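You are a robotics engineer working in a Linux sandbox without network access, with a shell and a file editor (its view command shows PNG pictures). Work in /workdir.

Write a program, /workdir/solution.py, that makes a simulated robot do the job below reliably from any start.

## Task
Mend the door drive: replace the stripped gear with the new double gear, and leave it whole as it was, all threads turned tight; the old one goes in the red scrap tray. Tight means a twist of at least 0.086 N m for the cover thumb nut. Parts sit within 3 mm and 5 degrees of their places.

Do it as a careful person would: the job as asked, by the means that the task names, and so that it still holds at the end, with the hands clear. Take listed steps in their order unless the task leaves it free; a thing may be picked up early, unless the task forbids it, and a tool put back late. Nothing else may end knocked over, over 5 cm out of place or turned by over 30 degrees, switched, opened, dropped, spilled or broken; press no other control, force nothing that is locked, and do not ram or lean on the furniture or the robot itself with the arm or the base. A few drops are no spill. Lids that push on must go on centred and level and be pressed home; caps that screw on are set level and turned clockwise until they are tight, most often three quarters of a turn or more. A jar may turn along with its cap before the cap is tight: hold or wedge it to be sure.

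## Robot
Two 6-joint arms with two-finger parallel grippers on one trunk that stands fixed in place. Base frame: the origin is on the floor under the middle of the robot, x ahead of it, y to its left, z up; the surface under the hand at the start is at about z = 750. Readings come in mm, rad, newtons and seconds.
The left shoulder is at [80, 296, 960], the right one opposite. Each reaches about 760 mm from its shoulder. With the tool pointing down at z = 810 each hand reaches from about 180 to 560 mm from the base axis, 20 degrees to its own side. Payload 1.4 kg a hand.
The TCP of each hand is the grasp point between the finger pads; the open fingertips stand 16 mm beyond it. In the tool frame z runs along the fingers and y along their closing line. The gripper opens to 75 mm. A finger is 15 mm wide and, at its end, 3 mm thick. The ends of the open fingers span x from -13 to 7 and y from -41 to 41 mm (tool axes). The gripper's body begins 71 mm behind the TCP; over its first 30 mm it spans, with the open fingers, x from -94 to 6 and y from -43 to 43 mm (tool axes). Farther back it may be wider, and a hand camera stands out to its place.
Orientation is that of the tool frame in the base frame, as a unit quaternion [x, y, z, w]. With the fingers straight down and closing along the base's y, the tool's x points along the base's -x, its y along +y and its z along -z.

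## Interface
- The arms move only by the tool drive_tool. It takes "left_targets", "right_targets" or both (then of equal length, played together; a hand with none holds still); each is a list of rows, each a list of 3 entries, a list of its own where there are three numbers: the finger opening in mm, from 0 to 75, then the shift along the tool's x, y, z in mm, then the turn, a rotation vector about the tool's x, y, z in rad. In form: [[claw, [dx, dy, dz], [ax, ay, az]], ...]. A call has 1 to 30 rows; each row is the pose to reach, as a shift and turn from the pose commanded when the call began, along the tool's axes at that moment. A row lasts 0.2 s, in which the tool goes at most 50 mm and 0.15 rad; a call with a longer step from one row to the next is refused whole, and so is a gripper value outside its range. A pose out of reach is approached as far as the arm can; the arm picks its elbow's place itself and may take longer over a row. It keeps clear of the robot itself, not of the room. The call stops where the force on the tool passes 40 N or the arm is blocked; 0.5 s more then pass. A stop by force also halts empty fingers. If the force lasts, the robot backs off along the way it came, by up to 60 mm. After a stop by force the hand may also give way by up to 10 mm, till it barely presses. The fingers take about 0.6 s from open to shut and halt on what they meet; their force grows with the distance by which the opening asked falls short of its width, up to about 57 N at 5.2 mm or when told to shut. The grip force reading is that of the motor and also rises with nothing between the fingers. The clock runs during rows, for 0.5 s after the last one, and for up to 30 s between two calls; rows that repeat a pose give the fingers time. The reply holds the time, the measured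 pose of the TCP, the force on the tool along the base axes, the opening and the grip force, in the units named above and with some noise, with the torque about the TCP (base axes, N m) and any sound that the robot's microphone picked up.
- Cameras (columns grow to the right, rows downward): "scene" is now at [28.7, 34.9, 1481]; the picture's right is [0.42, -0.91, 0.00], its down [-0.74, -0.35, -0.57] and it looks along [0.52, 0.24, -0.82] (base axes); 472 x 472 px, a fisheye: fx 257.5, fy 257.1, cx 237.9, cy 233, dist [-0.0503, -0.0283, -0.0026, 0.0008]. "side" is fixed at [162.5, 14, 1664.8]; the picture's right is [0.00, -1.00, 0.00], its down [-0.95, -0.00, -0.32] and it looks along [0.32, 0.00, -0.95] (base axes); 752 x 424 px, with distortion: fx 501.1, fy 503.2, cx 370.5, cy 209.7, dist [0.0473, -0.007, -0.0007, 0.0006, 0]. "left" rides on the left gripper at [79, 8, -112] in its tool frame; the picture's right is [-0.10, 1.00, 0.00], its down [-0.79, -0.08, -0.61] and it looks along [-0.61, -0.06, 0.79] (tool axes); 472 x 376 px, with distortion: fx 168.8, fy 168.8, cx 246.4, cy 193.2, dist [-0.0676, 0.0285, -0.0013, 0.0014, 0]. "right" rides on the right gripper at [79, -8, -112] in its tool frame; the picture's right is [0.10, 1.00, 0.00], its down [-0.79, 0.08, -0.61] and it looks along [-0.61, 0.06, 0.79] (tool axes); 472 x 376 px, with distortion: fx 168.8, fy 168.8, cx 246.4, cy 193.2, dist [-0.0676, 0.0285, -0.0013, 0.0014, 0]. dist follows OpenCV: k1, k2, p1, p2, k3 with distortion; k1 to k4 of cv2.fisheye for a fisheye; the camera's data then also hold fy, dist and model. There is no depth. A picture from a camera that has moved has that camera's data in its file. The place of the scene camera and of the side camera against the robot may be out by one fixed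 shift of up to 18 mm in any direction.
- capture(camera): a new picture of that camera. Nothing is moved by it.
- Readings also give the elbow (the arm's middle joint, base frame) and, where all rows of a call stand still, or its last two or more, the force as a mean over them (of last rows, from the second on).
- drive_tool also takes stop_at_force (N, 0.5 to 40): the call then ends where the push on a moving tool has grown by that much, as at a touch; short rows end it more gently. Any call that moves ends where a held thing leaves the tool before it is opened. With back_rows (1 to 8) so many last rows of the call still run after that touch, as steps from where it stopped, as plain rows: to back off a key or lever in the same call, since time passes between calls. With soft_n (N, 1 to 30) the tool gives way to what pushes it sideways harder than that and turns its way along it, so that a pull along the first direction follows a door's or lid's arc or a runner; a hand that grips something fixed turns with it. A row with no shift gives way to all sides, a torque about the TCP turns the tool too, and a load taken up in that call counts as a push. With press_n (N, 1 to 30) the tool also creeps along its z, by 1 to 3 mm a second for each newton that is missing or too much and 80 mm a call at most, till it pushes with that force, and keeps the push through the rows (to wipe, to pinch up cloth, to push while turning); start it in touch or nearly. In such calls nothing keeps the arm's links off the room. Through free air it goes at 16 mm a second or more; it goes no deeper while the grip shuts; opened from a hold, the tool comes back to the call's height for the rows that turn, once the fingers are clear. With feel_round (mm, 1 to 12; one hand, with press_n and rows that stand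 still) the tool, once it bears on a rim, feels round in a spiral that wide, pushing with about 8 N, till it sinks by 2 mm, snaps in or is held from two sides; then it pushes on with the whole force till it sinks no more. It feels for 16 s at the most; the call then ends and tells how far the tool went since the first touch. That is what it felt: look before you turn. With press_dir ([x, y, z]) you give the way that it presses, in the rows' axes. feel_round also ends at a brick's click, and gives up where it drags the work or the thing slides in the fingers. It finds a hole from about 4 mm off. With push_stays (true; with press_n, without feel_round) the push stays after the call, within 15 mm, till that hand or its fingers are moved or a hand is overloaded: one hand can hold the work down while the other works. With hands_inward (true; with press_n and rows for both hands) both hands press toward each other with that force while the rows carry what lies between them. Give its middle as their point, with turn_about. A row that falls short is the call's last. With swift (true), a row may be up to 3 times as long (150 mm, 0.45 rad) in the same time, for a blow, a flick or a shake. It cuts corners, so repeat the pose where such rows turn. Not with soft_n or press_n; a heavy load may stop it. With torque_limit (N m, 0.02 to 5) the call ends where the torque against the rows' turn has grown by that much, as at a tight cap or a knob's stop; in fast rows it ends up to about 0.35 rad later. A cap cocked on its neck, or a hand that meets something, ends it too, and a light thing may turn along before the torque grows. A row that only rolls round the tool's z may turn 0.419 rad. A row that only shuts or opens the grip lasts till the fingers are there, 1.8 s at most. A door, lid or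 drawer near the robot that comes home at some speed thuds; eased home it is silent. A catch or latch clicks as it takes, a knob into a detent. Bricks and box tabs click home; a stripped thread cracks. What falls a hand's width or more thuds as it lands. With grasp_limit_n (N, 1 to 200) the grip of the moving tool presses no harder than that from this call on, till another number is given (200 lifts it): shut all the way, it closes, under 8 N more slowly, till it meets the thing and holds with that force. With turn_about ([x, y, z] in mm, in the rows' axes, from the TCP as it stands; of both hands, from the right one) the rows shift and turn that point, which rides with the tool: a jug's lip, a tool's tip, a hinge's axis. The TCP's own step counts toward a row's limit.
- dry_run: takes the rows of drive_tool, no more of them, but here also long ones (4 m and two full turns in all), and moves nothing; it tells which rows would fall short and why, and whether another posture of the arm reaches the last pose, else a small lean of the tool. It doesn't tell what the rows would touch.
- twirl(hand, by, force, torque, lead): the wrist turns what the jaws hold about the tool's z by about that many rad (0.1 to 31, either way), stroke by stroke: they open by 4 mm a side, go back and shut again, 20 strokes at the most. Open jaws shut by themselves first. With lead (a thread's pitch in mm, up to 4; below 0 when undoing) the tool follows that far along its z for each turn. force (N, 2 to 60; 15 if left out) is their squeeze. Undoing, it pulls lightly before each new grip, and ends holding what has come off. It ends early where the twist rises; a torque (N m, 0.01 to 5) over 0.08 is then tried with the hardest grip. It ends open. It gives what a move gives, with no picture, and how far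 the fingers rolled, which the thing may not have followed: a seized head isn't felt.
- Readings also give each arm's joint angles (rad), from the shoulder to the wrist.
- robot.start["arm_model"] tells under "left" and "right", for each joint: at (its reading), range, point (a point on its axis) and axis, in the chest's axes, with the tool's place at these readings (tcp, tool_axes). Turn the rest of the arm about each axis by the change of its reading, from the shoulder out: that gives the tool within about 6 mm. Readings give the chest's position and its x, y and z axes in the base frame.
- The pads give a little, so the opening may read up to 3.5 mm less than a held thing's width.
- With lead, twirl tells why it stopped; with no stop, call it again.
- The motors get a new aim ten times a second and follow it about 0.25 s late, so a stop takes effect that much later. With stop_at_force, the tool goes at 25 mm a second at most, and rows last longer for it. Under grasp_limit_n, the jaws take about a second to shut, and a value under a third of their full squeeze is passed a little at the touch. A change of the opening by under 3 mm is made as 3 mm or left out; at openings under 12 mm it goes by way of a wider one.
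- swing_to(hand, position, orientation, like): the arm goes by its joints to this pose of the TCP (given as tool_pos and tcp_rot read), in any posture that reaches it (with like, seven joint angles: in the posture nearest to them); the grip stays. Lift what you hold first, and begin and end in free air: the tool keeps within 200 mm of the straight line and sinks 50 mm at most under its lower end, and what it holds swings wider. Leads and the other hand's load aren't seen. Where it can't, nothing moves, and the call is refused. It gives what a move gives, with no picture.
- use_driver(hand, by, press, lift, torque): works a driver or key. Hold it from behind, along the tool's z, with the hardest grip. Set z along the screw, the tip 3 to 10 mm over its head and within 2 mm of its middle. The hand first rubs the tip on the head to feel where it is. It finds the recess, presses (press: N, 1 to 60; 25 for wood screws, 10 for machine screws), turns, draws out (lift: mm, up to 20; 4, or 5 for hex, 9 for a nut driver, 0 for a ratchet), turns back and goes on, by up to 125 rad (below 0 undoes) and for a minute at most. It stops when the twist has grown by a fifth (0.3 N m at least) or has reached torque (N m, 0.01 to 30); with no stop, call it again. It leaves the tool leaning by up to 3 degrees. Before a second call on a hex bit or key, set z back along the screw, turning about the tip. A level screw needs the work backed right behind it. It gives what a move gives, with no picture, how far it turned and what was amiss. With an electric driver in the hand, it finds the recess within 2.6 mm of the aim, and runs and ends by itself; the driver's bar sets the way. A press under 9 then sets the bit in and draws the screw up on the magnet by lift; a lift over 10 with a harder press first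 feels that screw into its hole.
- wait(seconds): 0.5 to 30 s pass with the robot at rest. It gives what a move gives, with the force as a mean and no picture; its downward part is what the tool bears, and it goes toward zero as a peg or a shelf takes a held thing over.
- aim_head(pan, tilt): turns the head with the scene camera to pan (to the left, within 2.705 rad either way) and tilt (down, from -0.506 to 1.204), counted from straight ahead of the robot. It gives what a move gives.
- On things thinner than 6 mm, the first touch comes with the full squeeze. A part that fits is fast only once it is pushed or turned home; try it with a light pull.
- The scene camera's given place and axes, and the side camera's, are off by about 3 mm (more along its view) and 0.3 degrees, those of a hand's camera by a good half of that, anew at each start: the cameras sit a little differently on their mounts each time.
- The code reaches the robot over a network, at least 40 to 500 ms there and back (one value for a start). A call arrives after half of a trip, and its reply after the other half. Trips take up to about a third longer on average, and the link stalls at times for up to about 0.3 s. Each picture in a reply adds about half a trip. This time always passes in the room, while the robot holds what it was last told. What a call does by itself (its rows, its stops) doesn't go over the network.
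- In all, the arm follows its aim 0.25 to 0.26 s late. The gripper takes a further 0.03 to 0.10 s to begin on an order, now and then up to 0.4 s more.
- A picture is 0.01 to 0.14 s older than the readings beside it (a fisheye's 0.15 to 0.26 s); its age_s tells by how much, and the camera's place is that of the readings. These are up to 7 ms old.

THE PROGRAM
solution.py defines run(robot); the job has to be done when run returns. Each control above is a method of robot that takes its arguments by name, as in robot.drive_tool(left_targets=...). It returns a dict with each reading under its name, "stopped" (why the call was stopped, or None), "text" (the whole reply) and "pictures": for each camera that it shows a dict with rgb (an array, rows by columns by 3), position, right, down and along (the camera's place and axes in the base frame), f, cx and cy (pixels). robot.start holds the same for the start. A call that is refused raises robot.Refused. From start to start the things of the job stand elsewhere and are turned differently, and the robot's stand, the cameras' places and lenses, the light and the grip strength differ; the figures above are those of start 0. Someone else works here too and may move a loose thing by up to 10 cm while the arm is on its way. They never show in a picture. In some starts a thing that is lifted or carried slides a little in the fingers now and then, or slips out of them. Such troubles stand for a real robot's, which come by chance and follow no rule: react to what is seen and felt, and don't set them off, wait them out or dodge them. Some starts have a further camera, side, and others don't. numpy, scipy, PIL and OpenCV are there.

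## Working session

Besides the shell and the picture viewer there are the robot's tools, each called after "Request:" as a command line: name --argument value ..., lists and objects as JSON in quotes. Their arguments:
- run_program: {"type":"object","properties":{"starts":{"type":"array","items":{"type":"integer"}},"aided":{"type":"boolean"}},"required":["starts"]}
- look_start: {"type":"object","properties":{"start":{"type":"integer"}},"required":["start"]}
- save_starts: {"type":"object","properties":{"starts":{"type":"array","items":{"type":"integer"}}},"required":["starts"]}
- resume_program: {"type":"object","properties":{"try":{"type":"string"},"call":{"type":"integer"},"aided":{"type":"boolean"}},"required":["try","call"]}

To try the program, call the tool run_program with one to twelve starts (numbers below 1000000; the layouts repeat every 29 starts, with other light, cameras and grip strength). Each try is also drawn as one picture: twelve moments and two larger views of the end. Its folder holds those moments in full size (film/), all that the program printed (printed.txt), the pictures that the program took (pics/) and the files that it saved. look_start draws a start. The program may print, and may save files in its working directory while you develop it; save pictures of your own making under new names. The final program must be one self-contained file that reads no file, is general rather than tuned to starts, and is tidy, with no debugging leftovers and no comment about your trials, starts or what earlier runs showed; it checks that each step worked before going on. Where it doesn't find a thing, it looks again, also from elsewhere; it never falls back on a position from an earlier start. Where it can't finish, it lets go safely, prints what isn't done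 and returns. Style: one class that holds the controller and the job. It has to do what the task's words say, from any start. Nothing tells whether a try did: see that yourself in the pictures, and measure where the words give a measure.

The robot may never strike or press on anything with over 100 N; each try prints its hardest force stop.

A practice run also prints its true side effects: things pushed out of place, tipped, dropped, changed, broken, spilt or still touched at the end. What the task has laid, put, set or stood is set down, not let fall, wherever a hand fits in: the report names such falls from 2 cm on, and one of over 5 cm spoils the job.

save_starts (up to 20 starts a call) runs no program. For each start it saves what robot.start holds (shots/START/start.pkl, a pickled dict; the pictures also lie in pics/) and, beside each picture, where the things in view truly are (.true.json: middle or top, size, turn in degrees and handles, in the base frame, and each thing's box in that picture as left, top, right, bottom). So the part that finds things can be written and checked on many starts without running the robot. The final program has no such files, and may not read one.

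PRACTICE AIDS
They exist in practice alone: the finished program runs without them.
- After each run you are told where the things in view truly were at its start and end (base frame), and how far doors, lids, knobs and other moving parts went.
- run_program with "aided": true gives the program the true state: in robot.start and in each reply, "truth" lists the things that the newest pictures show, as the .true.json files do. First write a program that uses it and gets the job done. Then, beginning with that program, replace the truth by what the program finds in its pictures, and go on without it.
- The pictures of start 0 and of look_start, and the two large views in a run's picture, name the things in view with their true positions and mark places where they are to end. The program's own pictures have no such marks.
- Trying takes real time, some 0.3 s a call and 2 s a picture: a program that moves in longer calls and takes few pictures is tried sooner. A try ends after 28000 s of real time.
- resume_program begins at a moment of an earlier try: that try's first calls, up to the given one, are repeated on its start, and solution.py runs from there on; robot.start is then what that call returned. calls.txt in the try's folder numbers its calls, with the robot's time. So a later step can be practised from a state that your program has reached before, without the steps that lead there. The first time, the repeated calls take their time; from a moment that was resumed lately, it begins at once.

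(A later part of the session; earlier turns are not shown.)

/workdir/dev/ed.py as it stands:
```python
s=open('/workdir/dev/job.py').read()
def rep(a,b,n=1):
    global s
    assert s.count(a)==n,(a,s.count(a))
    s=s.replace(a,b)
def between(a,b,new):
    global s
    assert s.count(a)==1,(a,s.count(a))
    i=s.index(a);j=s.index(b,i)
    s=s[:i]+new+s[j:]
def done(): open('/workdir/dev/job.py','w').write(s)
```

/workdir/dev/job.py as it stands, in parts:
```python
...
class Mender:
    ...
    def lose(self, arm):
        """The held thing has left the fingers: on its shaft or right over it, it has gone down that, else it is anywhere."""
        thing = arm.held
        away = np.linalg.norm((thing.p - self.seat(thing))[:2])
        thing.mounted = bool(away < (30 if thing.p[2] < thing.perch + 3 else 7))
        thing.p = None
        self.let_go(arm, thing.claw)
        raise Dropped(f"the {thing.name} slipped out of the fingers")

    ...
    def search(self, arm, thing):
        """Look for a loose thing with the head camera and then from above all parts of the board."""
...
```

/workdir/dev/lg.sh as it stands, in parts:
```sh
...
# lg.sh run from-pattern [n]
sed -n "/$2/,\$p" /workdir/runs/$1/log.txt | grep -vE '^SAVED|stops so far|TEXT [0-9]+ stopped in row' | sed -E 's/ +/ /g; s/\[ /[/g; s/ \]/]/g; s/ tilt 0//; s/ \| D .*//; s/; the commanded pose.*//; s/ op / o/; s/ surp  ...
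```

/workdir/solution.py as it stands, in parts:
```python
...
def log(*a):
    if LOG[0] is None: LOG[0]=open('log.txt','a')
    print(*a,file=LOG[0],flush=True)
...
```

Request:
run_program --starts '[214,221,205,215,209,218,224,225,226,227,228,243]' --aided true

```text
start 214: the program ran to its end; ended at 918 s after 449 calls; force stops 2, the hardest at 40 N; side effects: none; picture: runs/029_start214/film.png
truly, at the start (base frame, mm): double gear middle [287.0, 270.0, 770.0], turned -138.0 degrees; drive cover middle [442.0, 74.0, 808.0], turned -45.0 degrees; cover thumb nut middle [442.0, 74.0, 831.0], turned -45.0 degrees; red scrap tray top [610.0, -48.0, 762.0], turned -45.0 degrees; door drive middle [442.0, 74.0, 796.0], turned -45.0 degrees; drive board middle [421.0, 53.0, 754.0], turned -45.0 degrees; drive leaflet middle [615.0, 219.0, 886.0], turned -45.0 degrees; polish tin lid middle [350.0, 499.0, 766.0], turned -45.0 degrees; polish tin middle [350.0, 499.0, 759.0], turned -45.0 degrees; tester switch middle [221.0, 510.0, 777.0], slid to 0.0 (shut 0.0, open 12.0); lamp tester middle [222.0, 534.0, 764.0], turned -45.0 degrees; scrap tray middle [610.0, -48.0, 767.0], turned -45.0 degrees; battery lid middle [200.0, 545.0, 773.0], turned to -0.0 degrees (shut 0.0, open 115.0); craft mat middle [707.0, 283.0, 751.0], turned -45.0 degrees
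truly, at the end (base frame, mm): double gear middle [417.0, 98.0, 806.0], turned -139.0 degrees; drive cover middle [434.0, 80.0, 808.0], turned -46.0 degrees; cover thumb nut middle [435.0, 79.0, 831.0], turned 173.0 degrees; stripped gear middle [610.0, -52.0, 774.0], turned -82.0 degrees; red scrap tray top [613.0, -47.0, 762.0], turned -45.0 degrees; lamp tester middle [222.0, 534.0, 764.0], turned -45.0 degrees; battery lid middle [200.0, 545.0, 773.0], turned to -0.0 degrees (shut 0.0, open 115.0); polish tin lid middle [350.0, 499.0, 766.0], turned -45.0 degrees; polish tin middle [350.0, 499.0, 759.0], turned -45.0 degrees; model bonnet middle [103.0, 605.0, 754.0], turned -45.0 degrees; turntable plate middle [353.0, 686.0, 780.0], turned to 0.0 degrees (shut 0.0, open 360.0); rechargeable cell middle [186.0, 698.0, 757.0], turned -45.0 degrees; turntable middle [344.0, 677.0, 763.0], turned -45.0 degrees; door drive middle [435.0, 79.0, 796.0], turned -46.0 degrees; rechargeable cell middle [172.0, 712.0, 757.0], turned -45.0 degrees; lid middle [147.0, 736.0, 792.0], turned -45.0 degrees
truly, parts that move: tester switch slides from 0 (shut) to 12 (open) mm: 0 at the start, 0 to 0 on the way, 0 at the end; battery lid turns from 0 (shut) to 115 (open) degrees: -0 at the start, -0 to -0 on the way, -0 at the end; turntable key slides from 0 (shut) to 2 (open) mm: -0 at the start, -0 to -0 on the way, -0 at the end; turntable plate turns from 0 (shut) to 360 (open) degrees: 0 at the start, 0 to 0 on the way, 0 at the end; tweezer leg turns from 0 (shut) to 2 (open) degrees: -0 at the start, -0 to -0 on the way, -0 at the end
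Done: find the drive.
Done: take off the nut.
Done: take off the cover.
Done: take out the output gear.
Done: take out the stripped gear.
Done: fit the new gear.
Done: fit the output gear.
Done: fit the cover.
The nut took 6.2 turns, against 6.0 to undo it, and 0.23 N m.
Done: screw the nut tight.
Done: put the stripped gear in the tray.

start 221: the program ran to its end; ended at 929 s after 451 calls; force stops 0; side effects: none; picture: runs/029_start221/film.png
truly, at the start (base frame, mm): double gear middle [542.0, 173.0, 770.0], turned 164.0 degrees; drive cover middle [477.0, 110.0, 808.0], turned -45.0 degrees; cover thumb nut middle [477.0, 110.0, 831.0], turned -45.0 degrees; red scrap tray top [645.0, -13.0, 762.0], turned -45.0 degrees; door drive middle [477.0, 110.0, 796.0], turned -45.0 degrees; drive board middle [456.0, 88.0, 754.0], turned -45.0 degrees; tester switch middle [257.0, 545.0, 777.0], slid to 0.0 (shut 0.0, open 12.0); polish tin lid middle [385.0, 534.0, 766.0], turned -45.0 degrees; polish tin middle [385.0, 534.0, 759.0], turned -45.0 degrees; drive leaflet middle [650.0, 254.0, 886.0], turned -45.0 degrees; lamp tester middle [258.0, 569.0, 764.0], turned -45.0 degrees; battery lid middle [236.0, 580.0, 773.0], turned to -0.0 degrees (shut 0.0, open 115.0); scrap tray middle [645.0, -13.0, 767.0], turned -45.0 degrees
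truly, at the end (base frame, mm): double gear middle [449.0, 129.0, 806.0], turned 100.0 degrees; drive cover middle [467.0, 111.0, 808.0], turned -44.0 degrees; cover thumb nut middle [466.0, 111.0, 831.0], turned 148.0 degrees; stripped gear middle [630.0, -15.0, 774.0], turned -78.0 degrees; red scrap tray top [645.0, -13.0, 762.0], turned -45.0 degrees; battery lid middle [236.0, 580.0, 773.0], turned to -0.0 degrees (shut 0.0, open 115.0); lamp tester middle [258.0, 569.0, 764.0], turned -45.0 degrees; polish tin lid middle [385.0, 534.0, 766.0], turned -45.0 degrees; model bonnet middle [139.0, 641.0, 754.0], turned -45.0 degrees; door drive middle [466.0, 111.0, 796.0], turned -44.0 degrees; rechargeable cell middle [222.0, 733.0, 757.0], turned -45.0 degrees; drive board middle [456.0, 88.0, 754.0], turned -45.0 degrees; model roof panel middle [82.0, 717.0, 758.0], turned -45.0 degrees; turntable plate middle [389.0, 721.0, 780.0], turned to 0.0 degrees (shut 0.0, open 360.0); rechargeable cell middle [208.0, 747.0, 757.0], turned -45.0 degrees; lid middle [183.0, 771.0, 792.0], turned -45.0 degrees
truly, parts that move: tester switch slides from 0 (shut) to 12 (open) mm: 0 at the start, 0 to 0 on the way, 0 at the end; battery lid turns from 0 (shut) to 115 (open) degrees: -0 at the start, -0 to -0 on the way, -0 at the end; turntable key slides from 0 (shut) to 2 (open) mm: -0 at the start, -0 to -0 on the way, -0 at the end; turntable plate turns from 0 (shut) to 360 (open) degrees: 0 at the start, 0 to 0 on the way, 0 at the end
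Done: find the drive.
Done: take off the nut.
Done: take off the cover.
Done: take out the output gear.
Done: take out the stripped gear.
Done: fit the new gear.
Done: fit the output gear.
Done: fit the cover.
The nut took 6.3 turns, against 6.0 to undo it, and 0.29 N m.
Done: screw the nut tight.
Done: put the stripped gear in the tray.

start 205: the program ran to its end; ended at 1056 s after 575 calls; force stops 0; side effects: none; picture: runs/029_start205/film.png
truly, at the start (base frame, mm): double gear middle [254.0, 217.0, 770.0], turned 170.0 degrees; drive cover middle [371.0, 74.0, 808.0], turned -45.0 degrees; cover thumb nut middle [371.0, 74.0, 831.0], turned -45.0 degrees; red scrap tray top [539.0, -48.0, 762.0], turned -45.0 degrees; drive leaflet middle [544.0, 219.0, 886.0], turned -45.0 degrees; drive board middle [350.0, 53.0, 754.0], turned -45.0 degrees; door drive middle [371.0, 74.0, 796.0], turned -45.0 degrees; polish tin lid middle [279.0, 499.0, 766.0], turned -45.0 degrees; polish tin middle [279.0, 499.0, 759.0], turned -45.0 degrees; scrap tray middle [539.0, -48.0, 767.0], turned -45.0 degrees; console screw bag middle [487.0, 469.0, 755.0]; tester switch middle [151.0, 510.0, 777.0], slid to 0.0 (shut 0.0, open 12.0); lamp tester middle [152.0, 533.0, 764.0], turned -45.0 degrees; craft mat middle [636.0, 283.0, 751.0], turned -45.0 degrees; battery lid middle [130.0, 545.0, 773.0], turned to -0.0 degrees (shut 0.0, open 115.0); tweezer leg middle [478.0, 567.0, 756.0], turned to -0.0 degrees (shut 0.0, open 2.0)
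truly, at the end (base frame, mm): double gear middle [351.0, 94.0, 806.0], turned -165.0 degrees; drive cover middle [369.0, 77.0, 808.0], turned -46.0 degrees; cover thumb nut middle [369.0, 76.0, 831.0], turned 28.0 degrees; stripped gear middle [531.0, -50.0, 774.0], turned -83.0 degrees; red scrap tray top [539.0, -48.0, 762.0], turned -45.0 degrees; polish tin lid middle [279.0, 499.0, 766.0], turned -45.0 degrees; tester switch middle [151.0, 510.0, 777.0], slid to 0.0 (shut 0.0, open 12.0); polish tin middle [279.0, 499.0, 759.0], turned -45.0 degrees; lamp tester middle [152.0, 533.0, 764.0], turned -45.0 degrees; battery lid middle [130.0, 545.0, 773.0], turned to -0.0 degrees (shut 0.0, open 115.0); drive leaflet middle [544.0, 219.0, 886.0], turned -45.0 degrees; turntable plate middle [283.0, 686.0, 780.0], turned to 0.0 degrees (shut 0.0, open 360.0); door drive middle [369.0, 76.0, 796.0], turned -46.0 degrees; turntable middle [274.0, 677.0, 763.0], turned -45.0 degrees; drive board middle [350.0, 53.0, 754.0], turned -45.0 degrees; rechargeable cell middle [116.0, 698.0, 757.0], turned -45.0 degrees
truly, parts that move: tester switch slides from 0 (shut) to 12 (open) mm: 0 at the start, 0 to 0 on the way, 0 at the end; battery lid turns from 0 (shut) to 115 (open) degrees: -0 at the start, -0 to -0 on the way, -0 at the end; tweezer leg turns from 0 (shut) to 2 (open) degrees: -0 at the start, -0 to -0 on the way, -0 at the end; turntable key slides from 0 (shut) to 2 (open) mm: -0 at the start, -0 to -0 on the way, -0 at the end; turntable plate turns from 0 (shut) to 360 (open) degrees: 0 at the start, 0 to 0 on the way, 0 at the end; bit case lid turns from 0 (shut) to 125 (open) degrees: -0 at the start, -0 to -0 on the way, -0 at the end
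Done: find the drive.
Done: take off the nut.
Done: take off the cover.
Done: take out the output gear.
Done: take out the stripped gear.
Done: fit the new gear.
Done: fit the output gear.
Done: fit the cover.
The nut took 6.5 turns, against 6.0 to undo it, and 0.28 N m.
Done: screw the nut tight.
Done: put the stripped gear in the tray.

start 215: the program ran to its end; ended at 1025 s after 566 calls; force stops 0; side effects: none; picture: runs/029_start215/film.png
truly, at the start (base frame, mm): double gear middle [268.0, 196.0, 770.0], turned -31.0 degrees; drive cover middle [442.0, 74.0, 808.0], turned -45.0 degrees; cover thumb nut middle [442.0, 74.0, 831.0], turned -45.0 degrees; red scrap tray top [610.0, -48.0, 762.0], turned -45.0 degrees; drive board middle [421.0, 53.0, 754.0], turned -45.0 degrees; door drive middle [442.0, 74.0, 796.0], turned -45.0 degrees; drive leaflet middle [615.0, 219.0, 886.0], turned -45.0 degrees; polish tin lid middle [350.0, 499.0, 766.0], turned -45.0 degrees; tester switch middle [221.0, 510.0, 777.0], slid to 0.0 (shut 0.0, open 12.0); polish tin middle [350.0, 499.0, 759.0], turned -45.0 degrees; scrap tray middle [610.0, -48.0, 767.0], turned -45.0 degrees; lamp tester middle [222.0, 534.0, 764.0], turned -45.0 degrees; battery lid middle [200.0, 545.0, 773.0], turned to -0.0 degrees (shut 0.0, open 115.0)
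truly, at the end (base frame, mm): double gear middle [420.0, 96.0, 806.0], turned -28.0 degrees; drive cover middle [437.0, 79.0, 808.0], turned -46.0 degrees; cover thumb nut middle [437.0, 78.0, 831.0], turned 47.0 degrees; stripped gear middle [600.0, -44.0, 774.0], turned -77.0 degrees; red scrap tray top [613.0, -46.0, 762.0], turned -45.0 degrees; lamp tester middle [222.0, 534.0, 764.0], turned -45.0 degrees; battery lid middle [200.0, 545.0, 773.0], turned to -0.0 degrees (shut 0.0, open 115.0); polish tin lid middle [350.0, 499.0, 766.0], turned -45.0 degrees; polish tin middle [350.0, 499.0, 759.0], turned -45.0 degrees; model bonnet middle [103.0, 605.0, 754.0], turned -45.0 degrees; turntable plate middle [353.0, 686.0, 780.0], turned to 0.0 degrees (shut 0.0, open 360.0); rechargeable cell middle [186.0, 698.0, 757.0], turned -45.0 degrees; turntable middle [344.0, 677.0, 763.0], turned -45.0 degrees; rechargeable cell middle [172.0, 712.0, 757.0], turned -45.0 degrees; door drive middle [437.0, 78.0, 796.0], turned -46.0 degrees; lid middle [147.0, 736.0, 792.0], turned -45.0 degrees
truly, parts that move: tester switch slides from 0 (shut) to 12 (open) mm: 0 at the start, 0 to 0 on the way, 0 at the end; battery lid turns from 0 (shut) to 115 (open) degrees: -0 at the start, -0 to -0 on the way, -0 at the end; turntable key slides from 0 (shut) to 2 (open) mm: -0 at the start, -0 to -0 on the way, -0 at the end; turntable plate turns from 0 (shut) to 360 (open) degrees: 0 at the start, 0 to 0 on the way, 0 at the end; bit case lid turns from 0 (shut) to 125 (open) degrees: -0 at the start, -0 to -0 on the way, -0 at the end
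Done: find the drive.
Done: take off the nut.
Done: take off the cover.
Done: take out the output gear.
Done: take out the stripped gear.
Done: fit the new gear.
Done: fit the output gear.
Done: fit the cover.
The nut took 6.7 turns, against 6.0 to undo it, and 0.34 N m.
Done: screw the nut tight.
Done: put the stripped gear in the tray.

start 209: the program ran to its end; ended at 918 s after 509 calls; force stops 0; side effects: none; picture: runs/029_start209/film.png
truly, at the start (base frame, mm): double gear middle [329.0, 267.0, 770.0], turned 140.0 degrees; drive cover middle [477.0, 110.0, 808.0], turned -45.0 degrees; cover thumb nut middle [477.0, 110.0, 831.0], turned -45.0 degrees; red scrap tray top [645.0, -13.0, 762.0], turned -45.0 degrees; door drive middle [477.0, 110.0, 796.0], turned -45.0 degrees; drive board middle [456.0, 88.0, 754.0], turned -45.0 degrees; drive leaflet middle [650.0, 254.0, 886.0], turned -45.0 degrees; polish tin lid middle [385.0, 534.0, 766.0], turned -45.0 degrees; polish tin middle [385.0, 534.0, 759.0], turned -45.0 degrees; tester switch middle [257.0, 545.0, 777.0], slid to 0.0 (shut 0.0, open 12.0); lamp tester middle [258.0, 569.0, 764.0], turned -45.0 degrees; battery lid middle [236.0, 580.0, 773.0], turned to -0.0 degrees (shut 0.0, open 115.0); scrap tray middle [645.0, -13.0, 767.0], turned -45.0 degrees
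truly, at the end (base frame, mm): double gear middle [444.0, 134.0, 806.0], turned 138.0 degrees; drive cover middle [462.0, 117.0, 808.0], turned -45.0 degrees; cover thumb nut middle [462.0, 116.0, 831.0], turned 159.0 degrees; stripped gear middle [640.0, -10.0, 774.0], turned -83.0 degrees; red scrap tray top [648.0, -11.0, 762.0], turned -45.0 degrees; battery lid middle [236.0, 580.0, 773.0], turned to -0.0 degrees (shut 0.0, open 115.0); lamp tester middle [258.0, 569.0, 764.0], turned -45.0 degrees; model bonnet middle [139.0, 641.0, 754.0], turned -45.0 degrees; door drive middle [462.0, 116.0, 796.0], turned -45.0 degrees; drive board middle [456.0, 89.0, 754.0], turned -45.0 degrees; rechargeable cell middle [222.0, 733.0, 757.0], turned -45.0 degrees; model roof panel middle [82.0, 717.0, 758.0], turned -45.0 degrees; turntable plate middle [389.0, 721.0, 780.0], turned to 0.0 degrees (shut 0.0, open 360.0); rechargeable cell middle [208.0, 747.0, 757.0], turned -45.0 degrees; lid middle [183.0, 771.0, 792.0], turned -45.0 degrees
truly, parts that move: tester switch slides from 0 (shut) to 12 (open) mm: 0 at the start, 0 to 0 on the way, 0 at the end; battery lid turns from 0 (shut) to 115 (open) degrees: -0 at the start, -0 to -0 on the way, -0 at the end; turntable key slides from 0 (shut) to 2 (open) mm: -0 at the start, -0 to -0 on the way, -0 at the end; turntable plate turns from 0 (shut) to 360 (open) degrees: 0 at the start, 0 to 0 on the way, 0 at the end; tweezer leg turns from 0 (shut) to 2 (open) degrees: -0 at the start, -0 to -0 on the way, -0 at the end
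Done: find the drive.
Done: take off the nut.
Done: take off the cover.
Done: take out the output gear.
Done: take out the stripped gear.
Done: fit the new gear.
Done: fit the output gear.
Done: fit the cover.
The nut took 6.3 turns, against 6.1 to undo it, and 0.24 N m.
Done: screw the nut tight.
Done: put the stripped gear in the tray.

start 218: the program ran to its end; ended at 755 s after 411 calls; force stops 0; side effects: none; picture: runs/029_start218/film.png
truly, at the start (base frame, mm): double gear middle [311.0, 188.0, 770.0], turned 84.0 degrees; drive cover middle [477.0, 39.0, 808.0], turned -45.0 degrees; cover thumb nut middle [477.0, 39.0, 831.0], turned -45.0 degrees; red scrap tray top [645.0, -83.0, 762.0], turned -45.0 degrees; door drive middle [477.0, 39.0, 796.0], turned -45.0 degrees; drive board middle [456.0, 18.0, 754.0], turned -45.0 degrees; polish tin lid middle [385.0, 463.0, 766.0], turned -45.0 degrees; drive leaflet middle [650.0, 184.0, 886.0], turned -45.0 degrees; polish tin middle [385.0, 463.0, 759.0], turned -45.0 degrees; tester switch middle [257.0, 474.0, 777.0], slid to 0.0 (shut 0.0, open 12.0); lamp tester middle [258.0, 498.0, 764.0], turned -45.0 degrees; battery lid middle [236.0, 510.0, 773.0], turned to -0.0 degrees (shut 0.0, open 115.0); scrap tray middle [645.0, -83.0, 767.0], turned -45.0 degrees
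truly, at the end (base frame, mm): double gear middle [460.0, 57.0, 806.0], turned 76.0 degrees; drive cover middle [478.0, 40.0, 808.0], turned -45.0 degrees; cover thumb nut middle [478.0, 39.0, 831.0], turned -39.0 degrees; stripped gear middle [633.0, -85.0, 774.0], turned -77.0 degrees; red scrap tray top [646.0, -83.0, 762.0], turned -45.0 degrees; tester switch middle [257.0, 474.0, 777.0], slid to 0.0 (shut 0.0, open 12.0); battery lid middle [236.0, 510.0, 773.0], turned to -0.0 degrees (shut 0.0, open 115.0); lamp tester middle [258.0, 498.0, 764.0], turned -45.0 degrees; polish tin lid middle [385.0, 463.0, 766.0], turned -45.0 degrees; polish tin middle [385.0, 463.0, 759.0], turned -45.0 degrees; model bonnet middle [139.0, 570.0, 754.0], turned -45.0 degrees; rechargeable cell middle [222.0, 662.0, 757.0], turned -45.0 degrees; rechargeable cell middle [208.0, 676.0, 757.0], turned -45.0 degrees; model roof panel middle [82.0, 646.0, 758.0], turned -45.0 degrees; lid middle [183.0, 701.0, 792.0], turned -45.0 degrees; turntable plate middle [389.0, 651.0, 780.0], turned to 0.0 degrees (shut 0.0, open 360.0)
truly, parts that move: tester switch slides from 0 (shut) to 12 (open) mm: 0 at the start, 0 to 0 on the way, 0 at the end; battery lid turns from 0 (shut) to 115 (open) degrees: -0 at the start, -0 to -0 on the way, -0 at the end; turntable key slides from 0 (shut) to 2 (open) mm: -0 at the start, -0 to -0 on the way, -0 at the end; turntable plate turns from 0 (shut) to 360 (open) degrees: 0 at the start, 0 to 0 on the way, 0 at the end; tweezer leg turns from 0 (shut) to 2 (open) degrees: -0 at the start, -0 to -0 on the way, -0 at the end
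Done: find the drive.
Done: take off the nut.
Done: take off the cover.
Done: take out the output gear.
Done: take out the stripped gear.
Done: fit the new gear.
Done: fit the output gear.
Done: fit the cover.
The nut took 6.2 turns, against 6.5 to undo it, and 0.26 N m.
Done: screw the nut tight.
Done: put the stripped gear in the tray.

start 224: the program ran to its end; ended at 872 s after 446 calls; force stops 0; side effects: none; picture: runs/029_start224/film.png
truly, at the start (base frame, mm): double gear middle [288.0, 204.0, 770.0], turned 141.0 degrees; drive cover middle [442.0, 4.0, 808.0], turned -45.0 degrees; cover thumb nut middle [442.0, 4.0, 831.0], turned -45.0 degrees; red scrap tray top [610.0, -119.0, 762.0], turned -45.0 degrees; drive board middle [421.0, -18.0, 754.0], turned -45.0 degrees; door drive middle [442.0, 4.0, 796.0], turned -45.0 degrees; drive leaflet middle [615.0, 149.0, 886.0], turned -45.0 degrees; scrap tray middle [610.0, -119.0, 767.0], turned -45.0 degrees; tester switch middle [221.0, 439.0, 777.0], slid to 0.0 (shut 0.0, open 12.0); polish tin lid middle [350.0, 428.0, 766.0], turned -45.0 degrees; polish tin middle [350.0, 428.0, 759.0], turned -45.0 degrees; lamp tester middle [222.0, 463.0, 764.0], turned -45.0 degrees; battery lid middle [200.0, 474.0, 773.0], turned to -0.0 degrees (shut 0.0, open 115.0)
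truly, at the end (base frame, mm): double gear middle [422.0, 23.0, 806.0], turned 140.0 degrees; drive cover middle [439.0, 6.0, 808.0], turned -45.0 degrees; cover thumb nut middle [439.0, 6.0, 831.0], turned 174.0 degrees; stripped gear middle [601.0, -125.0, 774.0], turned -83.0 degrees; red scrap tray top [610.0, -118.0, 762.0], turned -45.0 degrees; tester switch middle [221.0, 439.0, 777.0], slid to 0.0 (shut 0.0, open 12.0); battery lid middle [200.0, 474.0, 773.0], turned to -0.0 degrees (shut 0.0, open 115.0); lamp tester middle [222.0, 463.0, 764.0], turned -45.0 degrees; polish tin lid middle [350.0, 428.0, 766.0], turned -45.0 degrees; polish tin middle [350.0, 428.0, 759.0], turned -45.0 degrees; model bonnet middle [103.0, 535.0, 754.0], turned -45.0 degrees; turntable plate middle [353.0, 615.0, 780.0], turned to 0.0 degrees (shut 0.0, open 360.0); rechargeable cell middle [186.0, 627.0, 757.0], turned -45.0 degrees; turntable middle [344.0, 606.0, 763.0], turned -45.0 degrees; rechargeable cell middle [172.0, 641.0, 757.0], turned -45.0 degrees; lid middle [148.0, 665.0, 792.0], turned -45.0 degrees
truly, parts that move: tester switch slides from 0 (shut) to 12 (open) mm: 0 at the start, 0 to 0 on the way, 0 at the end; battery lid turns from 0 (shut) to 115 (open) degrees: -0 at the start, -0 to -0 on the way, -0 at the end; turntable key slides from 0 (shut) to 2 (open) mm: -0 at the start, -0 to -0 on the way, -0 at the end; turntable plate turns from 0 (shut) to 360 (open) degrees: 0 at the start, 0 to 0 on the way, 0 at the end; bit case lid turns from 0 (shut) to 125 (open) degrees: -0 at the start, -0 to -0 on the way, -0 at the end; tweezer leg turns from 0 (shut) to 2 (open) degrees: -0 at the start, -0 to -0 on the way, -0 at the end
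Done: find the drive.
Done: take off the nut.
the cover slipped out of the fingers
Done: take off the cover.
Done: take out the output gear.
Done: take out the stripped gear.
Done: fit the new gear.
Done: fit the output gear.
Done: fit the cover.
The nut took 6.2 turns, against 6.0 to undo it, and 0.26 N m.
Done: screw the nut tight.
Done: put the stripped gear in the tray.

start 225: the program ran to its end; ended at 765 s after 422 calls; force stops 0; side effects: none; picture: runs/029_start225/film.png
truly, at the start (base frame, mm): double gear middle [431.0, 218.0, 770.0], turned 25.0 degrees; drive cover middle [415.0, -10.0, 808.0], turned -90.0 degrees; cover thumb nut middle [415.0, -10.0, 831.0], turned -90.0 degrees; red scrap tray top [447.0, -215.0, 762.0], turned -90.0 degrees; scrap tray middle [447.0, -215.0, 767.0], turned -90.0 degrees; door drive middle [415.0, -10.0, 796.0], turned -90.0 degrees; drive board middle [385.0, -10.0, 754.0], turned -90.0 degrees; drive leaflet middle [640.0, -30.0, 886.0], turned -90.0 degrees
truly, at the end (base frame, mm): double gear middle [412.0, 17.0, 806.0], turned 25.0 degrees; drive cover middle [412.0, -8.0, 808.0], turned -90.0 degrees; cover thumb nut middle [412.0, -8.0, 831.0], turned 90.0 degrees; stripped gear middle [440.0, -218.0, 774.0], turned -136.0 degrees; red scrap tray top [447.0, -215.0, 762.0], turned -90.0 degrees; scrap tray middle [447.0, -215.0, 767.0], turned -90.0 degrees; battery lid middle [577.0, 493.0, 773.0], turned to -0.0 degrees (shut 0.0, open 115.0); lamp tester middle [584.0, 470.0, 764.0], turned -90.0 degrees; drive board middle [385.0, -10.0, 754.0], turned -90.0 degrees
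truly, parts that move: battery lid turns from 0 (shut) to 115 (open) degrees: -0 at the start, -0 to -0 on the way, -0 at the end; bit case lid turns from 0 (shut) to 125 (open) degrees: -0 at the start, -0 to -0 on the way, -0 at the end; tester switch slides from 0 (shut) to 12 (open) mm: 0 at the start, 0 to 0 on the way, 0 at the end
Done: find the drive.
Done: take off the nut.
Done: take off the cover.
Done: take out the output gear.
Done: take out the stripped gear.
Done: fit the new gear.
Done: fit the output gear.
Done: fit the cover.
The nut took 6.2 turns, against 6.0 to undo it, and 0.27 N m.
Done: screw the nut tight.
Done: put the stripped gear in the tray.

start 226: the program ran to its end; ended at 811 s after 482 calls; force stops 0; side effects: none; picture: runs/029_start226/film.png
truly, at the start (base frame, mm): double gear middle [393.0, 205.0, 770.0], turned -9.0 degrees; drive cover middle [442.0, 74.0, 808.0], turned -45.0 degrees; cover thumb nut middle [442.0, 74.0, 831.0], turned -45.0 degrees; red scrap tray top [610.0, -48.0, 762.0], turned -45.0 degrees; door drive middle [442.0, 74.0, 796.0], turned -45.0 degrees; drive board middle [421.0, 53.0, 754.0], turned -45.0 degrees; drive leaflet middle [615.0, 219.0, 886.0], turned -45.0 degrees; scrap tray middle [610.0, -48.0, 767.0], turned -45.0 degrees; polish tin lid middle [350.0, 499.0, 766.0], turned -45.0 degrees; polish tin middle [350.0, 499.0, 759.0], turned -45.0 degrees; tester switch middle [221.0, 510.0, 777.0], slid to 0.0 (shut 0.0, open 12.0); lamp tester middle [222.0, 534.0, 764.0], turned -45.0 degrees
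truly, at the end (base frame, mm): double gear middle [419.0, 95.0, 806.0], turned -11.0 degrees; drive cover middle [437.0, 78.0, 808.0], turned -45.0 degrees; cover thumb nut middle [437.0, 77.0, 831.0], turned 125.0 degrees; stripped gear middle [597.0, -50.0, 774.0], turned -80.0 degrees; red scrap tray top [612.0, -47.0, 762.0], turned -45.0 degrees; lamp tester middle [222.0, 534.0, 764.0], turned -45.0 degrees; battery lid middle [200.0, 545.0, 773.0], turned to -0.0 degrees (shut 0.0, open 115.0); polish tin lid middle [350.0, 499.0, 766.0], turned -45.0 degrees; polish tin middle [350.0, 499.0, 759.0], turned -45.0 degrees; model bonnet middle [103.0, 605.0, 754.0], turned -45.0 degrees; turntable plate middle [353.0, 686.0, 780.0], turned to 0.0 degrees (shut 0.0, open 360.0); rechargeable cell middle [186.0, 698.0, 757.0], turned -45.0 degrees; turntable middle [344.0, 677.0, 763.0], turned -45.0 degrees; rechargeable cell middle [172.0, 712.0, 757.0], turned -45.0 degrees; door drive middle [437.0, 77.0, 796.0], turned -45.0 degrees; lid middle [147.0, 736.0, 792.0], turned -45.0 degrees
truly, parts that move: tester switch slides from 0 (shut) to 12 (open) mm: 0 at the start, 0 to 0 on the way, 0 at the end; battery lid turns from 0 (shut) to 115 (open) degrees: -0 at the start, -0 to -0 on the way, -0 at the end; turntable key slides from 0 (shut) to 2 (open) mm: -0 at the start, -0 to -0 on the way, -0 at the end; turntable plate turns from 0 (shut) to 360 (open) degrees: 0 at the start, 0 to 0 on the way, 0 at the end; bit case lid turns from 0 (shut) to 125 (open) degrees: -0 at the start, -0 to -0 on the way, -0 at the end; tweezer leg turns from 0 (shut) to 2 (open) degrees: -0 at the start, -0 to -0 on the way, -0 at the end
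Done: find the drive.
Done: take off the nut.
Done: take off the cover.
Done: take out the output gear.
Done: take out the stripped gear.
Done: fit the new gear.
Done: fit the output gear.
Done: fit the cover.
The nut took 6.5 turns, against 6.0 to undo it, and 0.29 N m.
Done: screw the nut tight.
Done: put the stripped gear in the tray.

start 227: the program ran to its end; ended at 831 s after 418 calls; force stops 0; side effects: none; picture: runs/029_start227/film.png
truly, at the start (base frame, mm): double gear middle [334.0, 246.0, 770.0], turned -135.0 degrees; drive cover middle [477.0, 39.0, 808.0], turned -45.0 degrees; cover thumb nut middle [477.0, 39.0, 831.0], turned -45.0 degrees; red scrap tray top [645.0, -83.0, 762.0], turned -45.0 degrees; drive board middle [456.0, 18.0, 754.0], turned -45.0 degrees; door drive middle [477.0, 39.0, 796.0], turned -45.0 degrees; scrap tray middle [645.0, -83.0, 767.0], turned -45.0 degrees; drive leaflet middle [650.0, 184.0, 886.0], turned -45.0 degrees; tester switch middle [257.0, 474.0, 777.0], slid to 0.0 (shut 0.0, open 12.0); polish tin lid middle [385.0, 463.0, 766.0], turned -45.0 degrees; polish tin middle [385.0, 463.0, 759.0], turned -45.0 degrees; lamp tester middle [258.0, 498.0, 764.0], turned -45.0 degrees; battery lid middle [236.0, 510.0, 773.0], turned to -0.0 degrees (shut 0.0, open 115.0)
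truly, at the end (base frame, mm): double gear middle [455.0, 59.0, 806.0], turned -137.0 degrees; drive cover middle [473.0, 42.0, 808.0], turned -45.0 degrees; cover thumb nut middle [473.0, 41.0, 831.0], turned 177.0 degrees; stripped gear middle [643.0, -83.0, 774.0], turned -77.0 degrees; red scrap tray top [645.0, -83.0, 762.0], turned -45.0 degrees; tester switch middle [257.0, 474.0, 777.0], slid to 0.0 (shut 0.0, open 12.0); battery lid middle [236.0, 510.0, 773.0], turned to -0.0 degrees (shut 0.0, open 115.0); lamp tester middle [258.0, 498.0, 764.0], turned -45.0 degrees; polish tin lid middle [385.0, 463.0, 766.0], turned -45.0 degrees; polish tin middle [385.0, 463.0, 759.0], turned -45.0 degrees; model bonnet middle [139.0, 570.0, 754.0], turned -45.0 degrees; turntable key middle [339.0, 600.0, 767.0], slid to -0.0 (shut 0.0, open 2.0); rechargeable cell middle [222.0, 662.0, 757.0], turned -45.0 degrees; rechargeable cell middle [208.0, 676.0, 757.0], turned -45.0 degrees; model roof panel middle [82.0, 646.0, 758.0], turned -45.0 degrees; lid middle [183.0, 701.0, 792.0], turned -45.0 degrees
truly, parts that move: tester switch slides from 0 (shut) to 12 (open) mm: 0 at the start, 0 to 0 on the way, 0 at the end; battery lid turns from 0 (shut) to 115 (open) degrees: -0 at the start, -0 to -0 on the way, -0 at the end; turntable key slides from 0 (shut) to 2 (open) mm: -0 at the start, -0 to -0 on the way, -0 at the end; turntable plate turns from 0 (shut) to 360 (open) degrees: 0 at the start, 0 to 0 on the way, 0 at the end
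Done: find the drive.
Done: take off the nut.
Done: take off the cover.
Done: take out the output gear.
Done: take out the stripped gear.
Done: fit the new gear.
Done: fit the output gear.
Done: fit the cover.
The nut took 6.1 turns, against 6.0 to undo it, and 0.20 N m.
Done: screw the nut tight.
Done: put the stripped gear in the tray.

start 228: the program ran to its end; ended at 836 s after 411 calls; force stops 1, the hardest at 40 N; side effects: none; picture: runs/029_start228/film.png
truly, at the start (base frame, mm): double gear middle [339.0, 206.0, 770.0], turned 77.0 degrees; drive cover middle [442.0, 4.0, 808.0], turned -45.0 degrees; cover thumb nut middle [442.0, 4.0, 831.0], turned -45.0 degrees; red scrap tray top [610.0, -119.0, 762.0], turned -45.0 degrees; drive board middle [421.0, -18.0, 754.0], turned -45.0 degrees; door drive middle [442.0, 4.0, 796.0], turned -45.0 degrees; scrap tray middle [610.0, -119.0, 767.0], turned -45.0 degrees; tester switch middle [221.0, 439.0, 777.0], slid to 0.0 (shut 0.0, open 12.0); polish tin lid middle [350.0, 428.0, 766.0], turned -45.0 degrees; polish tin middle [350.0, 428.0, 759.0], turned -45.0 degrees; drive leaflet middle [615.0, 149.0, 886.0], turned -45.0 degrees; lamp tester middle [222.0, 463.0, 764.0], turned -45.0 degrees; battery lid middle [200.0, 474.0, 773.0], turned to -0.0 degrees (shut 0.0, open 115.0)
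truly, at the end (base frame, mm): double gear middle [424.0, 23.0, 806.0], turned 76.0 degrees; drive cover middle [442.0, 6.0, 808.0], turned -46.0 degrees; cover thumb nut middle [442.0, 5.0, 831.0], turned 171.0 degrees; stripped gear middle [604.0, -120.0, 774.0], turned -90.0 degrees; red scrap tray top [610.0, -118.0, 762.0], turned -45.0 degrees; tester switch middle [221.0, 439.0, 777.0], slid to 0.0 (shut 0.0, open 12.0); battery lid middle [200.0, 474.0, 773.0], turned to -0.0 degrees (shut 0.0, open 115.0); lamp tester middle [222.0, 463.0, 764.0], turned -45.0 degrees; polish tin lid middle [350.0, 428.0, 766.0], turned -45.0 degrees; polish tin middle [350.0, 428.0, 759.0], turned -45.0 degrees; turntable key middle [303.0, 565.0, 767.0], slid to -0.0 (shut 0.0, open 2.0); model bonnet middle [103.0, 535.0, 754.0], turned -45.0 degrees; turntable plate middle [353.0, 615.0, 780.0], turned to 0.0 degrees (shut 0.0, open 360.0); rechargeable cell middle [186.0, 627.0, 757.0], turned -45.0 degrees; turntable middle [344.0, 606.0, 763.0], turned -45.0 degrees; rechargeable cell middle [172.0, 641.0, 757.0], turned -45.0 degrees
truly, parts that move: tester switch slides from 0 (shut) to 12 (open) mm: 0 at the start, 0 to 0 on the way, 0 at the end; battery lid turns from 0 (shut) to 115 (open) degrees: -0 at the start, -0 to -0 on the way, -0 at the end; turntable key slides from 0 (shut) to 2 (open) mm: -0 at the start, -0 to -0 on the way, -0 at the end; turntable plate turns from 0 (shut) to 360 (open) degrees: 0 at the start, 0 to 0 on the way, 0 at the end; bit case lid turns from 0 (shut) to 125 (open) degrees: -0 at the start, -0 to -0 on the way, -0 at the end; tweezer leg turns from 0 (shut) to 2 (open) degrees: -0 at the start, -0 to -0 on the way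, -0 at the end
Done: find the drive.
Done: take off the nut.
Done: take off the cover.
Done: take out the output gear.
Done: take out the stripped gear.
Done: fit the new gear.
Done: fit the output gear.
Done: fit the cover.
The nut took 6.2 turns, against 6.0 to undo it, and 0.25 N m.
Done: screw the nut tight.
Done: put the stripped gear in the tray.

start 243: the program ran to its end; ended at 858 s after 455 calls; force stops 0; side effects: none; picture: runs/029_start243/film.png
truly, at the start (base frame, mm): double gear middle [287.0, 270.0, 770.0], turned -138.0 degrees; drive cover middle [442.0, 74.0, 808.0], turned -45.0 degrees; cover thumb nut middle [442.0, 74.0, 831.0], turned -45.0 degrees; red scrap tray top [610.0, -48.0, 762.0], turned -45.0 degrees; door drive middle [442.0, 74.0, 796.0], turned -45.0 degrees; drive board middle [421.0, 53.0, 754.0], turned -45.0 degrees; drive leaflet middle [615.0, 219.0, 886.0], turned -45.0 degrees; polish tin lid middle [350.0, 499.0, 766.0], turned -45.0 degrees; polish tin middle [350.0, 499.0, 759.0], turned -45.0 degrees; tester switch middle [221.0, 510.0, 777.0], slid to 0.0 (shut 0.0, open 12.0); lamp tester middle [222.0, 534.0, 764.0], turned -45.0 degrees; scrap tray middle [610.0, -48.0, 767.0], turned -45.0 degrees; battery lid middle [200.0, 545.0, 773.0], turned to -0.0 degrees (shut 0.0, open 115.0); craft mat middle [707.0, 283.0, 751.0], turned -45.0 degrees
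truly, at the end (base frame, mm): double gear middle [416.0, 99.0, 806.0], turned -141.0 degrees; drive cover middle [434.0, 81.0, 808.0], turned -46.0 degrees; cover thumb nut middle [434.0, 80.0, 831.0], turned 161.0 degrees; stripped gear middle [599.0, -52.0, 774.0], turned -81.0 degrees; red scrap tray top [612.0, -47.0, 762.0], turned -45.0 degrees; tester switch middle [221.0, 510.0, 777.0], slid to 0.0 (shut 0.0, open 12.0); lamp tester middle [222.0, 534.0, 764.0], turned -45.0 degrees; battery lid middle [200.0, 545.0, 773.0], turned to -0.0 degrees (shut 0.0, open 115.0); polish tin lid middle [350.0, 499.0, 766.0], turned -45.0 degrees; polish tin middle [350.0, 499.0, 759.0], turned -45.0 degrees; model bonnet middle [103.0, 605.0, 754.0], turned -45.0 degrees; turntable plate middle [353.0, 686.0, 780.0], turned to 0.0 degrees (shut 0.0, open 360.0); rechargeable cell middle [186.0, 698.0, 757.0], turned -45.0 degrees; turntable middle [344.0, 677.0, 763.0], turned -45.0 degrees; door drive middle [434.0, 80.0, 796.0], turned -46.0 degrees; rechargeable cell middle [172.0, 712.0, 757.0], turned -45.0 degrees
truly, parts that move: tester switch slides from 0 (shut) to 12 (open) mm: 0 at the start, 0 to 0 on the way, 0 at the end; battery lid turns from 0 (shut) to 115 (open) degrees: -0 at the start, -0 to -0 on the way, -0 at the end; turntable key slides from 0 (shut) to 2 (open) mm: -0 at the start, -0 to -0 on the way, -0 at the end; turntable plate turns from 0 (shut) to 360 (open) degrees: 0 at the start, 0 to 0 on the way, 0 at the end
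Done: find the drive.
Done: take off the nut.
Done: take off the cover.
Done: take out the output gear.
Done: take out the stripped gear.
Done: fit the new gear.
Done: fit the output gear.
Done: fit the cover.
The nut took 6.3 turns, against 6.0 to undo it, and 0.27 N m.
Done: screw the nut tight.
Done: put the stripped gear in the tray.
```

```bash
cd /workdir; cp dev/job.py solution.py; python dev/t40.py 029 | sed -E 's/ lag[0-9]+//g' | cut -c1-330; grep -h "TEXT" runs/029_*/log.txt | sed -E 's/TEXT [0-9]+//; s/[-0-9.]+/N/g' | cut -c1-110 | sort | uniq -c | sort -rn | head -12; for s in 214 228; do grep -B1 -A1 "STOP" runs/029_start$s/log.txt | cut -c1-170; done
```

```text
029_start205 1990(h200/n199) 2127(h138/n137 T0.19) 2169(h41/n41 T0.06) 2205(h37/n35 T0.12) 2236(h30/n30 T0.15) 2267(h26/n30 T0.20) 2276(h8/n8 T0.29) 2282(h9/n5 T0.28)
029_start209 1970(h51/n50 T-0.01) 2132(h158/n162 T0.20) 2135(h9/n2 T0.00) 2149(h24/n14 T0.02) 2153(h36/n4 T0.25) 2155(h7/n2 T0.24)
029_start214 1997(h210/n211 T-0.02) 2134(h154/n137 T0.23) 2137(h14/n2 T0.26)
029_start215 2026(h102/n100 T-0.02) 2100(h82/n74 T0.04) 2174(h85/n74 T0.09) 2210(h49/n35 T0.13) 2210(h8/n0 T0.01) 2242(h44/n31 T0.15) 2264(h32/n22 T0.20) 2264(h2/n0 T0.34) 2264(h2/n0 T0.35)
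029_start218 2042(h188/n180) 2133(h101/n90 T0.26) 2137(h3/n4 T0.30)
029_start221 1983(h200/n202) 2108(h129/n125 T0.03) 2152(h38/n44 T0.15) 2162(h9/n10 T0.02) 2163(h10/n0 T0.32) 2164(h10/n0 T0.29)
029_start224 2004(h200/n200) 2111(h114/n107 T0.04) 2129(h32/n18 T0.26) 2136(h7/n7 T0.31)
029_start225 2000(h200/n200) 2130(h148/n130 T0.16) 2135(h10/n5 T0.27) 2139(h13/n4 T0.27)
029_start226 1988(h200/n202) 2144(h165/n156 T0.04) 2183(h57/n39 T0.08) 2184(h24/n1 T0.29) 2185(h26/n0 T0.33)
029_start227 2003(h200/n199) 2126(h116/n122 T0.20) 2133(h9/n7 T0.23)
029_start228 1994(h199/n200) 2137(h147/n143 T0.25) 2139(h10/n1 T0.27)
029_start243 1985(h199/n199) 2122(h138/n137 T0.18) 2135(h13/n13 T0.27) 2135(h8/n0 T0.01) 2149(h27/n14 T0.28)
185 394s thread_on G [-29.8  29.5  84. ] h 0.00 surp [-0.6  2.   0.4] sh 0.99 0.99  op 10.8 | new gear est [-30.9  29.4  60.7] 0.1 true [-32.5  29.7  61.5] -93 tilt 0 | D
   STOP 186 stopped in row 5 (left hand): the force on the tool passed its limit at 40 N (the readings are from after the stop); the commanded pose is now the measured on
188 398s thread_on G [-28.4  32.2  84. ] h 0.01 surp [-0.3 -0.1 -0.5] sh 1.00 1.00  op 10.8 | new gear est [-29.3  32.1  60.7] 0.3 true [-31.1  32.5  61.5] -93 tilt 1 | D
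    gauge [-0.8  0.1  1.3]
   STOP 189 stopped in row 5 (left hand): the force on the tool passed its limit at 40 N (the readings are from after the stop); the commanded pose is now the measured on
190 401s thread_on G [-26.6  30.9  84.1] h 0.01 surp [ 0.1 -0.3 -0.1] sh 0.99 0.99  op 10.8 | new gear est [-28.3  30.9  62.1] 0.3 true [-29.   31.8  62.5] -93 tilt 1 | D
--
381 778s grasp G [-5.4 30.2 76.9] h 2.15 surp [-0.1 -0.3 -0.2] sh 0.98 0.96  op 16.8 | nut est [-5.4 30.5 67. ] -0.2 true [-9.2 27.6 67.5] -2 tilt 0 | D [-5.4 30.5] -0.2 
   STOP 382 stopped in row 19 (left hand): the torque grew by the amount asked; the commanded pose is now the measured one
    turn 2.15>-1.35 got -0.13 tw -0.102 lag [0. 0. 0. 0. 0. 0.] op 16.3 rise 0.0 turns -0.07 off [ 0.6 -3.1  0.5] F [-1.2, 0.8, 0.0] 25.2
207 404s thread_on G [ 0.9 30.2 90.4] h -0.00 surp [ 0.2  0.3 -0.1] sh 0.87 0.97  op 12.2 | output gear est [ 1.7 30.1 75.9] -0.0 true [ 0.  31.1 76. ] 2 tilt 1 | D [ 0.2
   STOP 208 stopped in row 5 (left hand): the force on the tool passed its limit at 40 N (the readings are from after the stop); the commanded pose is now the measured on
209 406s thread_on G [ 2.7 28.5 90.5] h -0.00 surp [-0.1 -0.7 -0.9] sh 0.89 0.99  op 12.2 | output gear est [ 3.6 28.4 76. ] -0.1 true [ 2.1 30.4 76. ] 2 tilt 1 | D [ 0.2
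--
345 709s grasp G [ 0.3 30.4 76.2] h 2.01 surp [0.3 0.1 0.2] sh 0.98 1.00  op 16.6 | nut est [-0.3 31.4 67. ] -0.1 true [-1.4 29.7 67.5] 1 tilt 0 | D [-0.3 31.4] -0.1 [-1.
   STOP 346 stopped in row 18 (left hand): the torque grew by the amount asked; the commanded pose is now the measured one
    turn 2.01>-1.49 got -0.15 tw -0.070 lag [0. 0. 0. 0. 0. 0.] op 16.3 rise 0.0 turns -0.03 off [ 1.9 -4.1  0.6] F [3.7, -1.8, 1.0] 25.9
```

```bash
cd /workdir; python - <<'E'
import re
for s,n in((205,9),(228,3)):
    L=open(f'runs/029_start{s}/log.txt').read();L=L[L.index('== screw the nut'):].split('===== put')[0]
    G=re.split(r'\n(?=\d+ \d+s grasp )',L)[-n:]
    print(s)
    for g in G:
        m=re.search(r'G (\[.*?\]) h.*nut est (\[.*?\]) \S+ true (\[.*?\]) (-?\d+) tilt (\d+)',g)
        T=re.findall(r'got (\S+) tw (\S+) lag \[(.*?)\] op (\S+) .* F \[(.*?)\] (\S+)',g)
        print(' Gz',m[1].strip('[]').split()[-1],'true',m[3],m[4],'tilt',m[5],'|',' '.join('%s:%.2f/%d/z%d'%(a,float(b),-float(c.split()[-1]),float(f.split(',')[2])) for a,b,c,d,f,_ in T)[:230],'op',T[-1][3],T[-1][5])
E
```

```text
205
 Gz 77.8 true [-2.1 29.  68.5] 41 tilt 0 | -1.46:0.05/21/z2 op 16.4 25.7
 Gz 77.9 true [-2.1 29.  67.5] -156 tilt 0 | -1.46:0.01/13/z1 op 16.8 27.7
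 Gz 77.8 true [-2.1 29.  67.5] 5 tilt 0 | 0.24:-0.11/0/z1 0.15:0.07/26/z1 0.07:0.15/30/z0 -0.01:0.14/33/z2 -0.09:0.19/41/z0 -0.16:0.31/43/z3 -0.24:0.22/43/z2 -0.31:0.26/43/z0 -0.38:0.25/51/z0 -0.45:0.30/57/z0 op 16.1 57.2
 Gz 77.8 true [-2.1 30.4 66.5] -132 tilt 0 | 1.96:0.11/24/z0 1.87:0.10/19/z0 1.79:0.12/28/z0 1.70:0.08/22/z0 1.63:0.12/24/z0 1.54:0.01/25/z0 1.46:0.10/23/z0 1.38:0.15/31/z0 1.30:0.10/31/z-1 op 16.1 57.3
 Gz 77.7 true [-2.8 29.7 66.5] -174 tilt 0 | 1.96:-0.09/0/z0 1.89:0.20/36/z0 1.82:0.17/40/z0 1.75:0.16/36/z0 1.68:0.14/36/z0 1.60:0.17/36/z1 1.53:0.16/40/z2 1.47:0.14/45/z1 1.40:0.17/45/z0 1.33:0.12/45/z0 op 16.1 56.4
 Gz 77.5 true [-2.8 29.7 66.5] 150 tilt 0 | 1.98:0.22/43/z0 1.90:0.25/39/z0 1.84:0.20/47/z1 1.78:0.19/44/z1 1.71:0.20/45/z1 1.64:0.18/38/z0 1.57:0.23/47/z0 1.51:0.22/49/z0 1.44:0.19/52/z0 op 16.1 56.9
 Gz 77.5 true [-2.8 29.7 66.5] 119 tilt 0 | 1.99:0.26/49/z0 1.93:0.23/53/z2 1.86:0.21/49/z2 1.80:0.20/50/z0 1.74:0.25/52/z1 1.68:0.28/53/z0 1.62:0.30/54/z0 1.55:0.18/49/z1 1.49:0.31/53/z1 op 16.1 57.2
 Gz 77.5 true [-2.8 29.7 66.5] 88 tilt 0 | 2.00:0.30/54/z0 1.94:0.25/55/z0 1.89:0.43/56/z0 op 16.4 56.7
 Gz 77.5 true [-2.8 29.7 66.5] 79 tilt 0 | 1.99:0.20/45/z0 1.93:0.30/55/z0 1.87:0.36/57/z0 op 16.1 57.4
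228
 Gz 75. true [-2.1 30.4 67.5] -159 tilt 0 | -1.48:0.07/18/z0 op 17.0 28.0
 Gz 76.2 true [-1.4 29.7 67.5] 1 tilt 0 | -0.15:-0.07/0/z1 -0.22:0.18/40/z0 -0.29:0.18/43/z3 -0.36:0.18/44/z0 -0.43:0.26/44/z0 -0.50:0.28/50/z0 -0.56:0.35/57/z2 -0.62:0.33/54/z0 op 16.3 55.9
 Gz 76.3 true [-0.7 30.4 66.5] -142 tilt 0 | 1.94:0.14/33/z1 1.89:0.34/52/z0 1.83:0.37/55/z0 op 16.3 55.3
```

```bash
cd /workdir/dev; cat > /tmp/e.py <<'E'
from ed import *
rep('"""The held thing has left the fingers: on its shaft or right over it, it has gone down that, else it is anywhere."""',
    '"""The held thing has left the fingers: on or right over its shaft it has gone down that, else it is anywhere."""')
done()
E
PYTHONPATH=. python /tmp/e.py; diff snap/job_026.py job.py; cp job.py snap/job_030.py; cp job.py ../solution.py; cd ..; grep -n -i "truth\|open(\|pickle\|start [0-9]\|trial\|debug" solution.py; python -B -c "import solution; print('ok')"
```

```text
692c692
<         """The held thing has left the fingers: from over its shaft it has gone down that, else it is anywhere."""
---
>         """The held thing has left the fingers: on or right over its shaft it has gone down that, else it is anywhere."""
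694c694,695
<         thing.mounted = bool(np.linalg.norm((thing.p - self.seat(thing))[:2]) < 7)
---
>         away = np.linalg.norm((thing.p - self.seat(thing))[:2])
>         thing.mounted = bool(away < (30 if thing.p[2] < thing.perch + 3 else 7))
1319c1320,1324
<             self.turn_nut(arm, self.heading(arm) - 0.1, push=1, step=0.03, grasp_limit_n=57)
---
>             try:
>                 self.turn_nut(arm, self.heading(arm) - 0.1, push=1, step=0.03, grasp_limit_n=57)
>             except Dropped as trouble:
>                 print(trouble)
>                 break
1327c1332
<         return max(map(min, twists, twists[1:]))
---
>         return max(map(min, twists, twists[1:]), default=0.0)
1346d1350
<                 self.leave(arm)
1349a1354,1356
>             if arm.held:
>                 self.leave(arm)
>             else:
1350a1358,1359
>                 self.carry_along()
>                 self.look(arm)
ok
```

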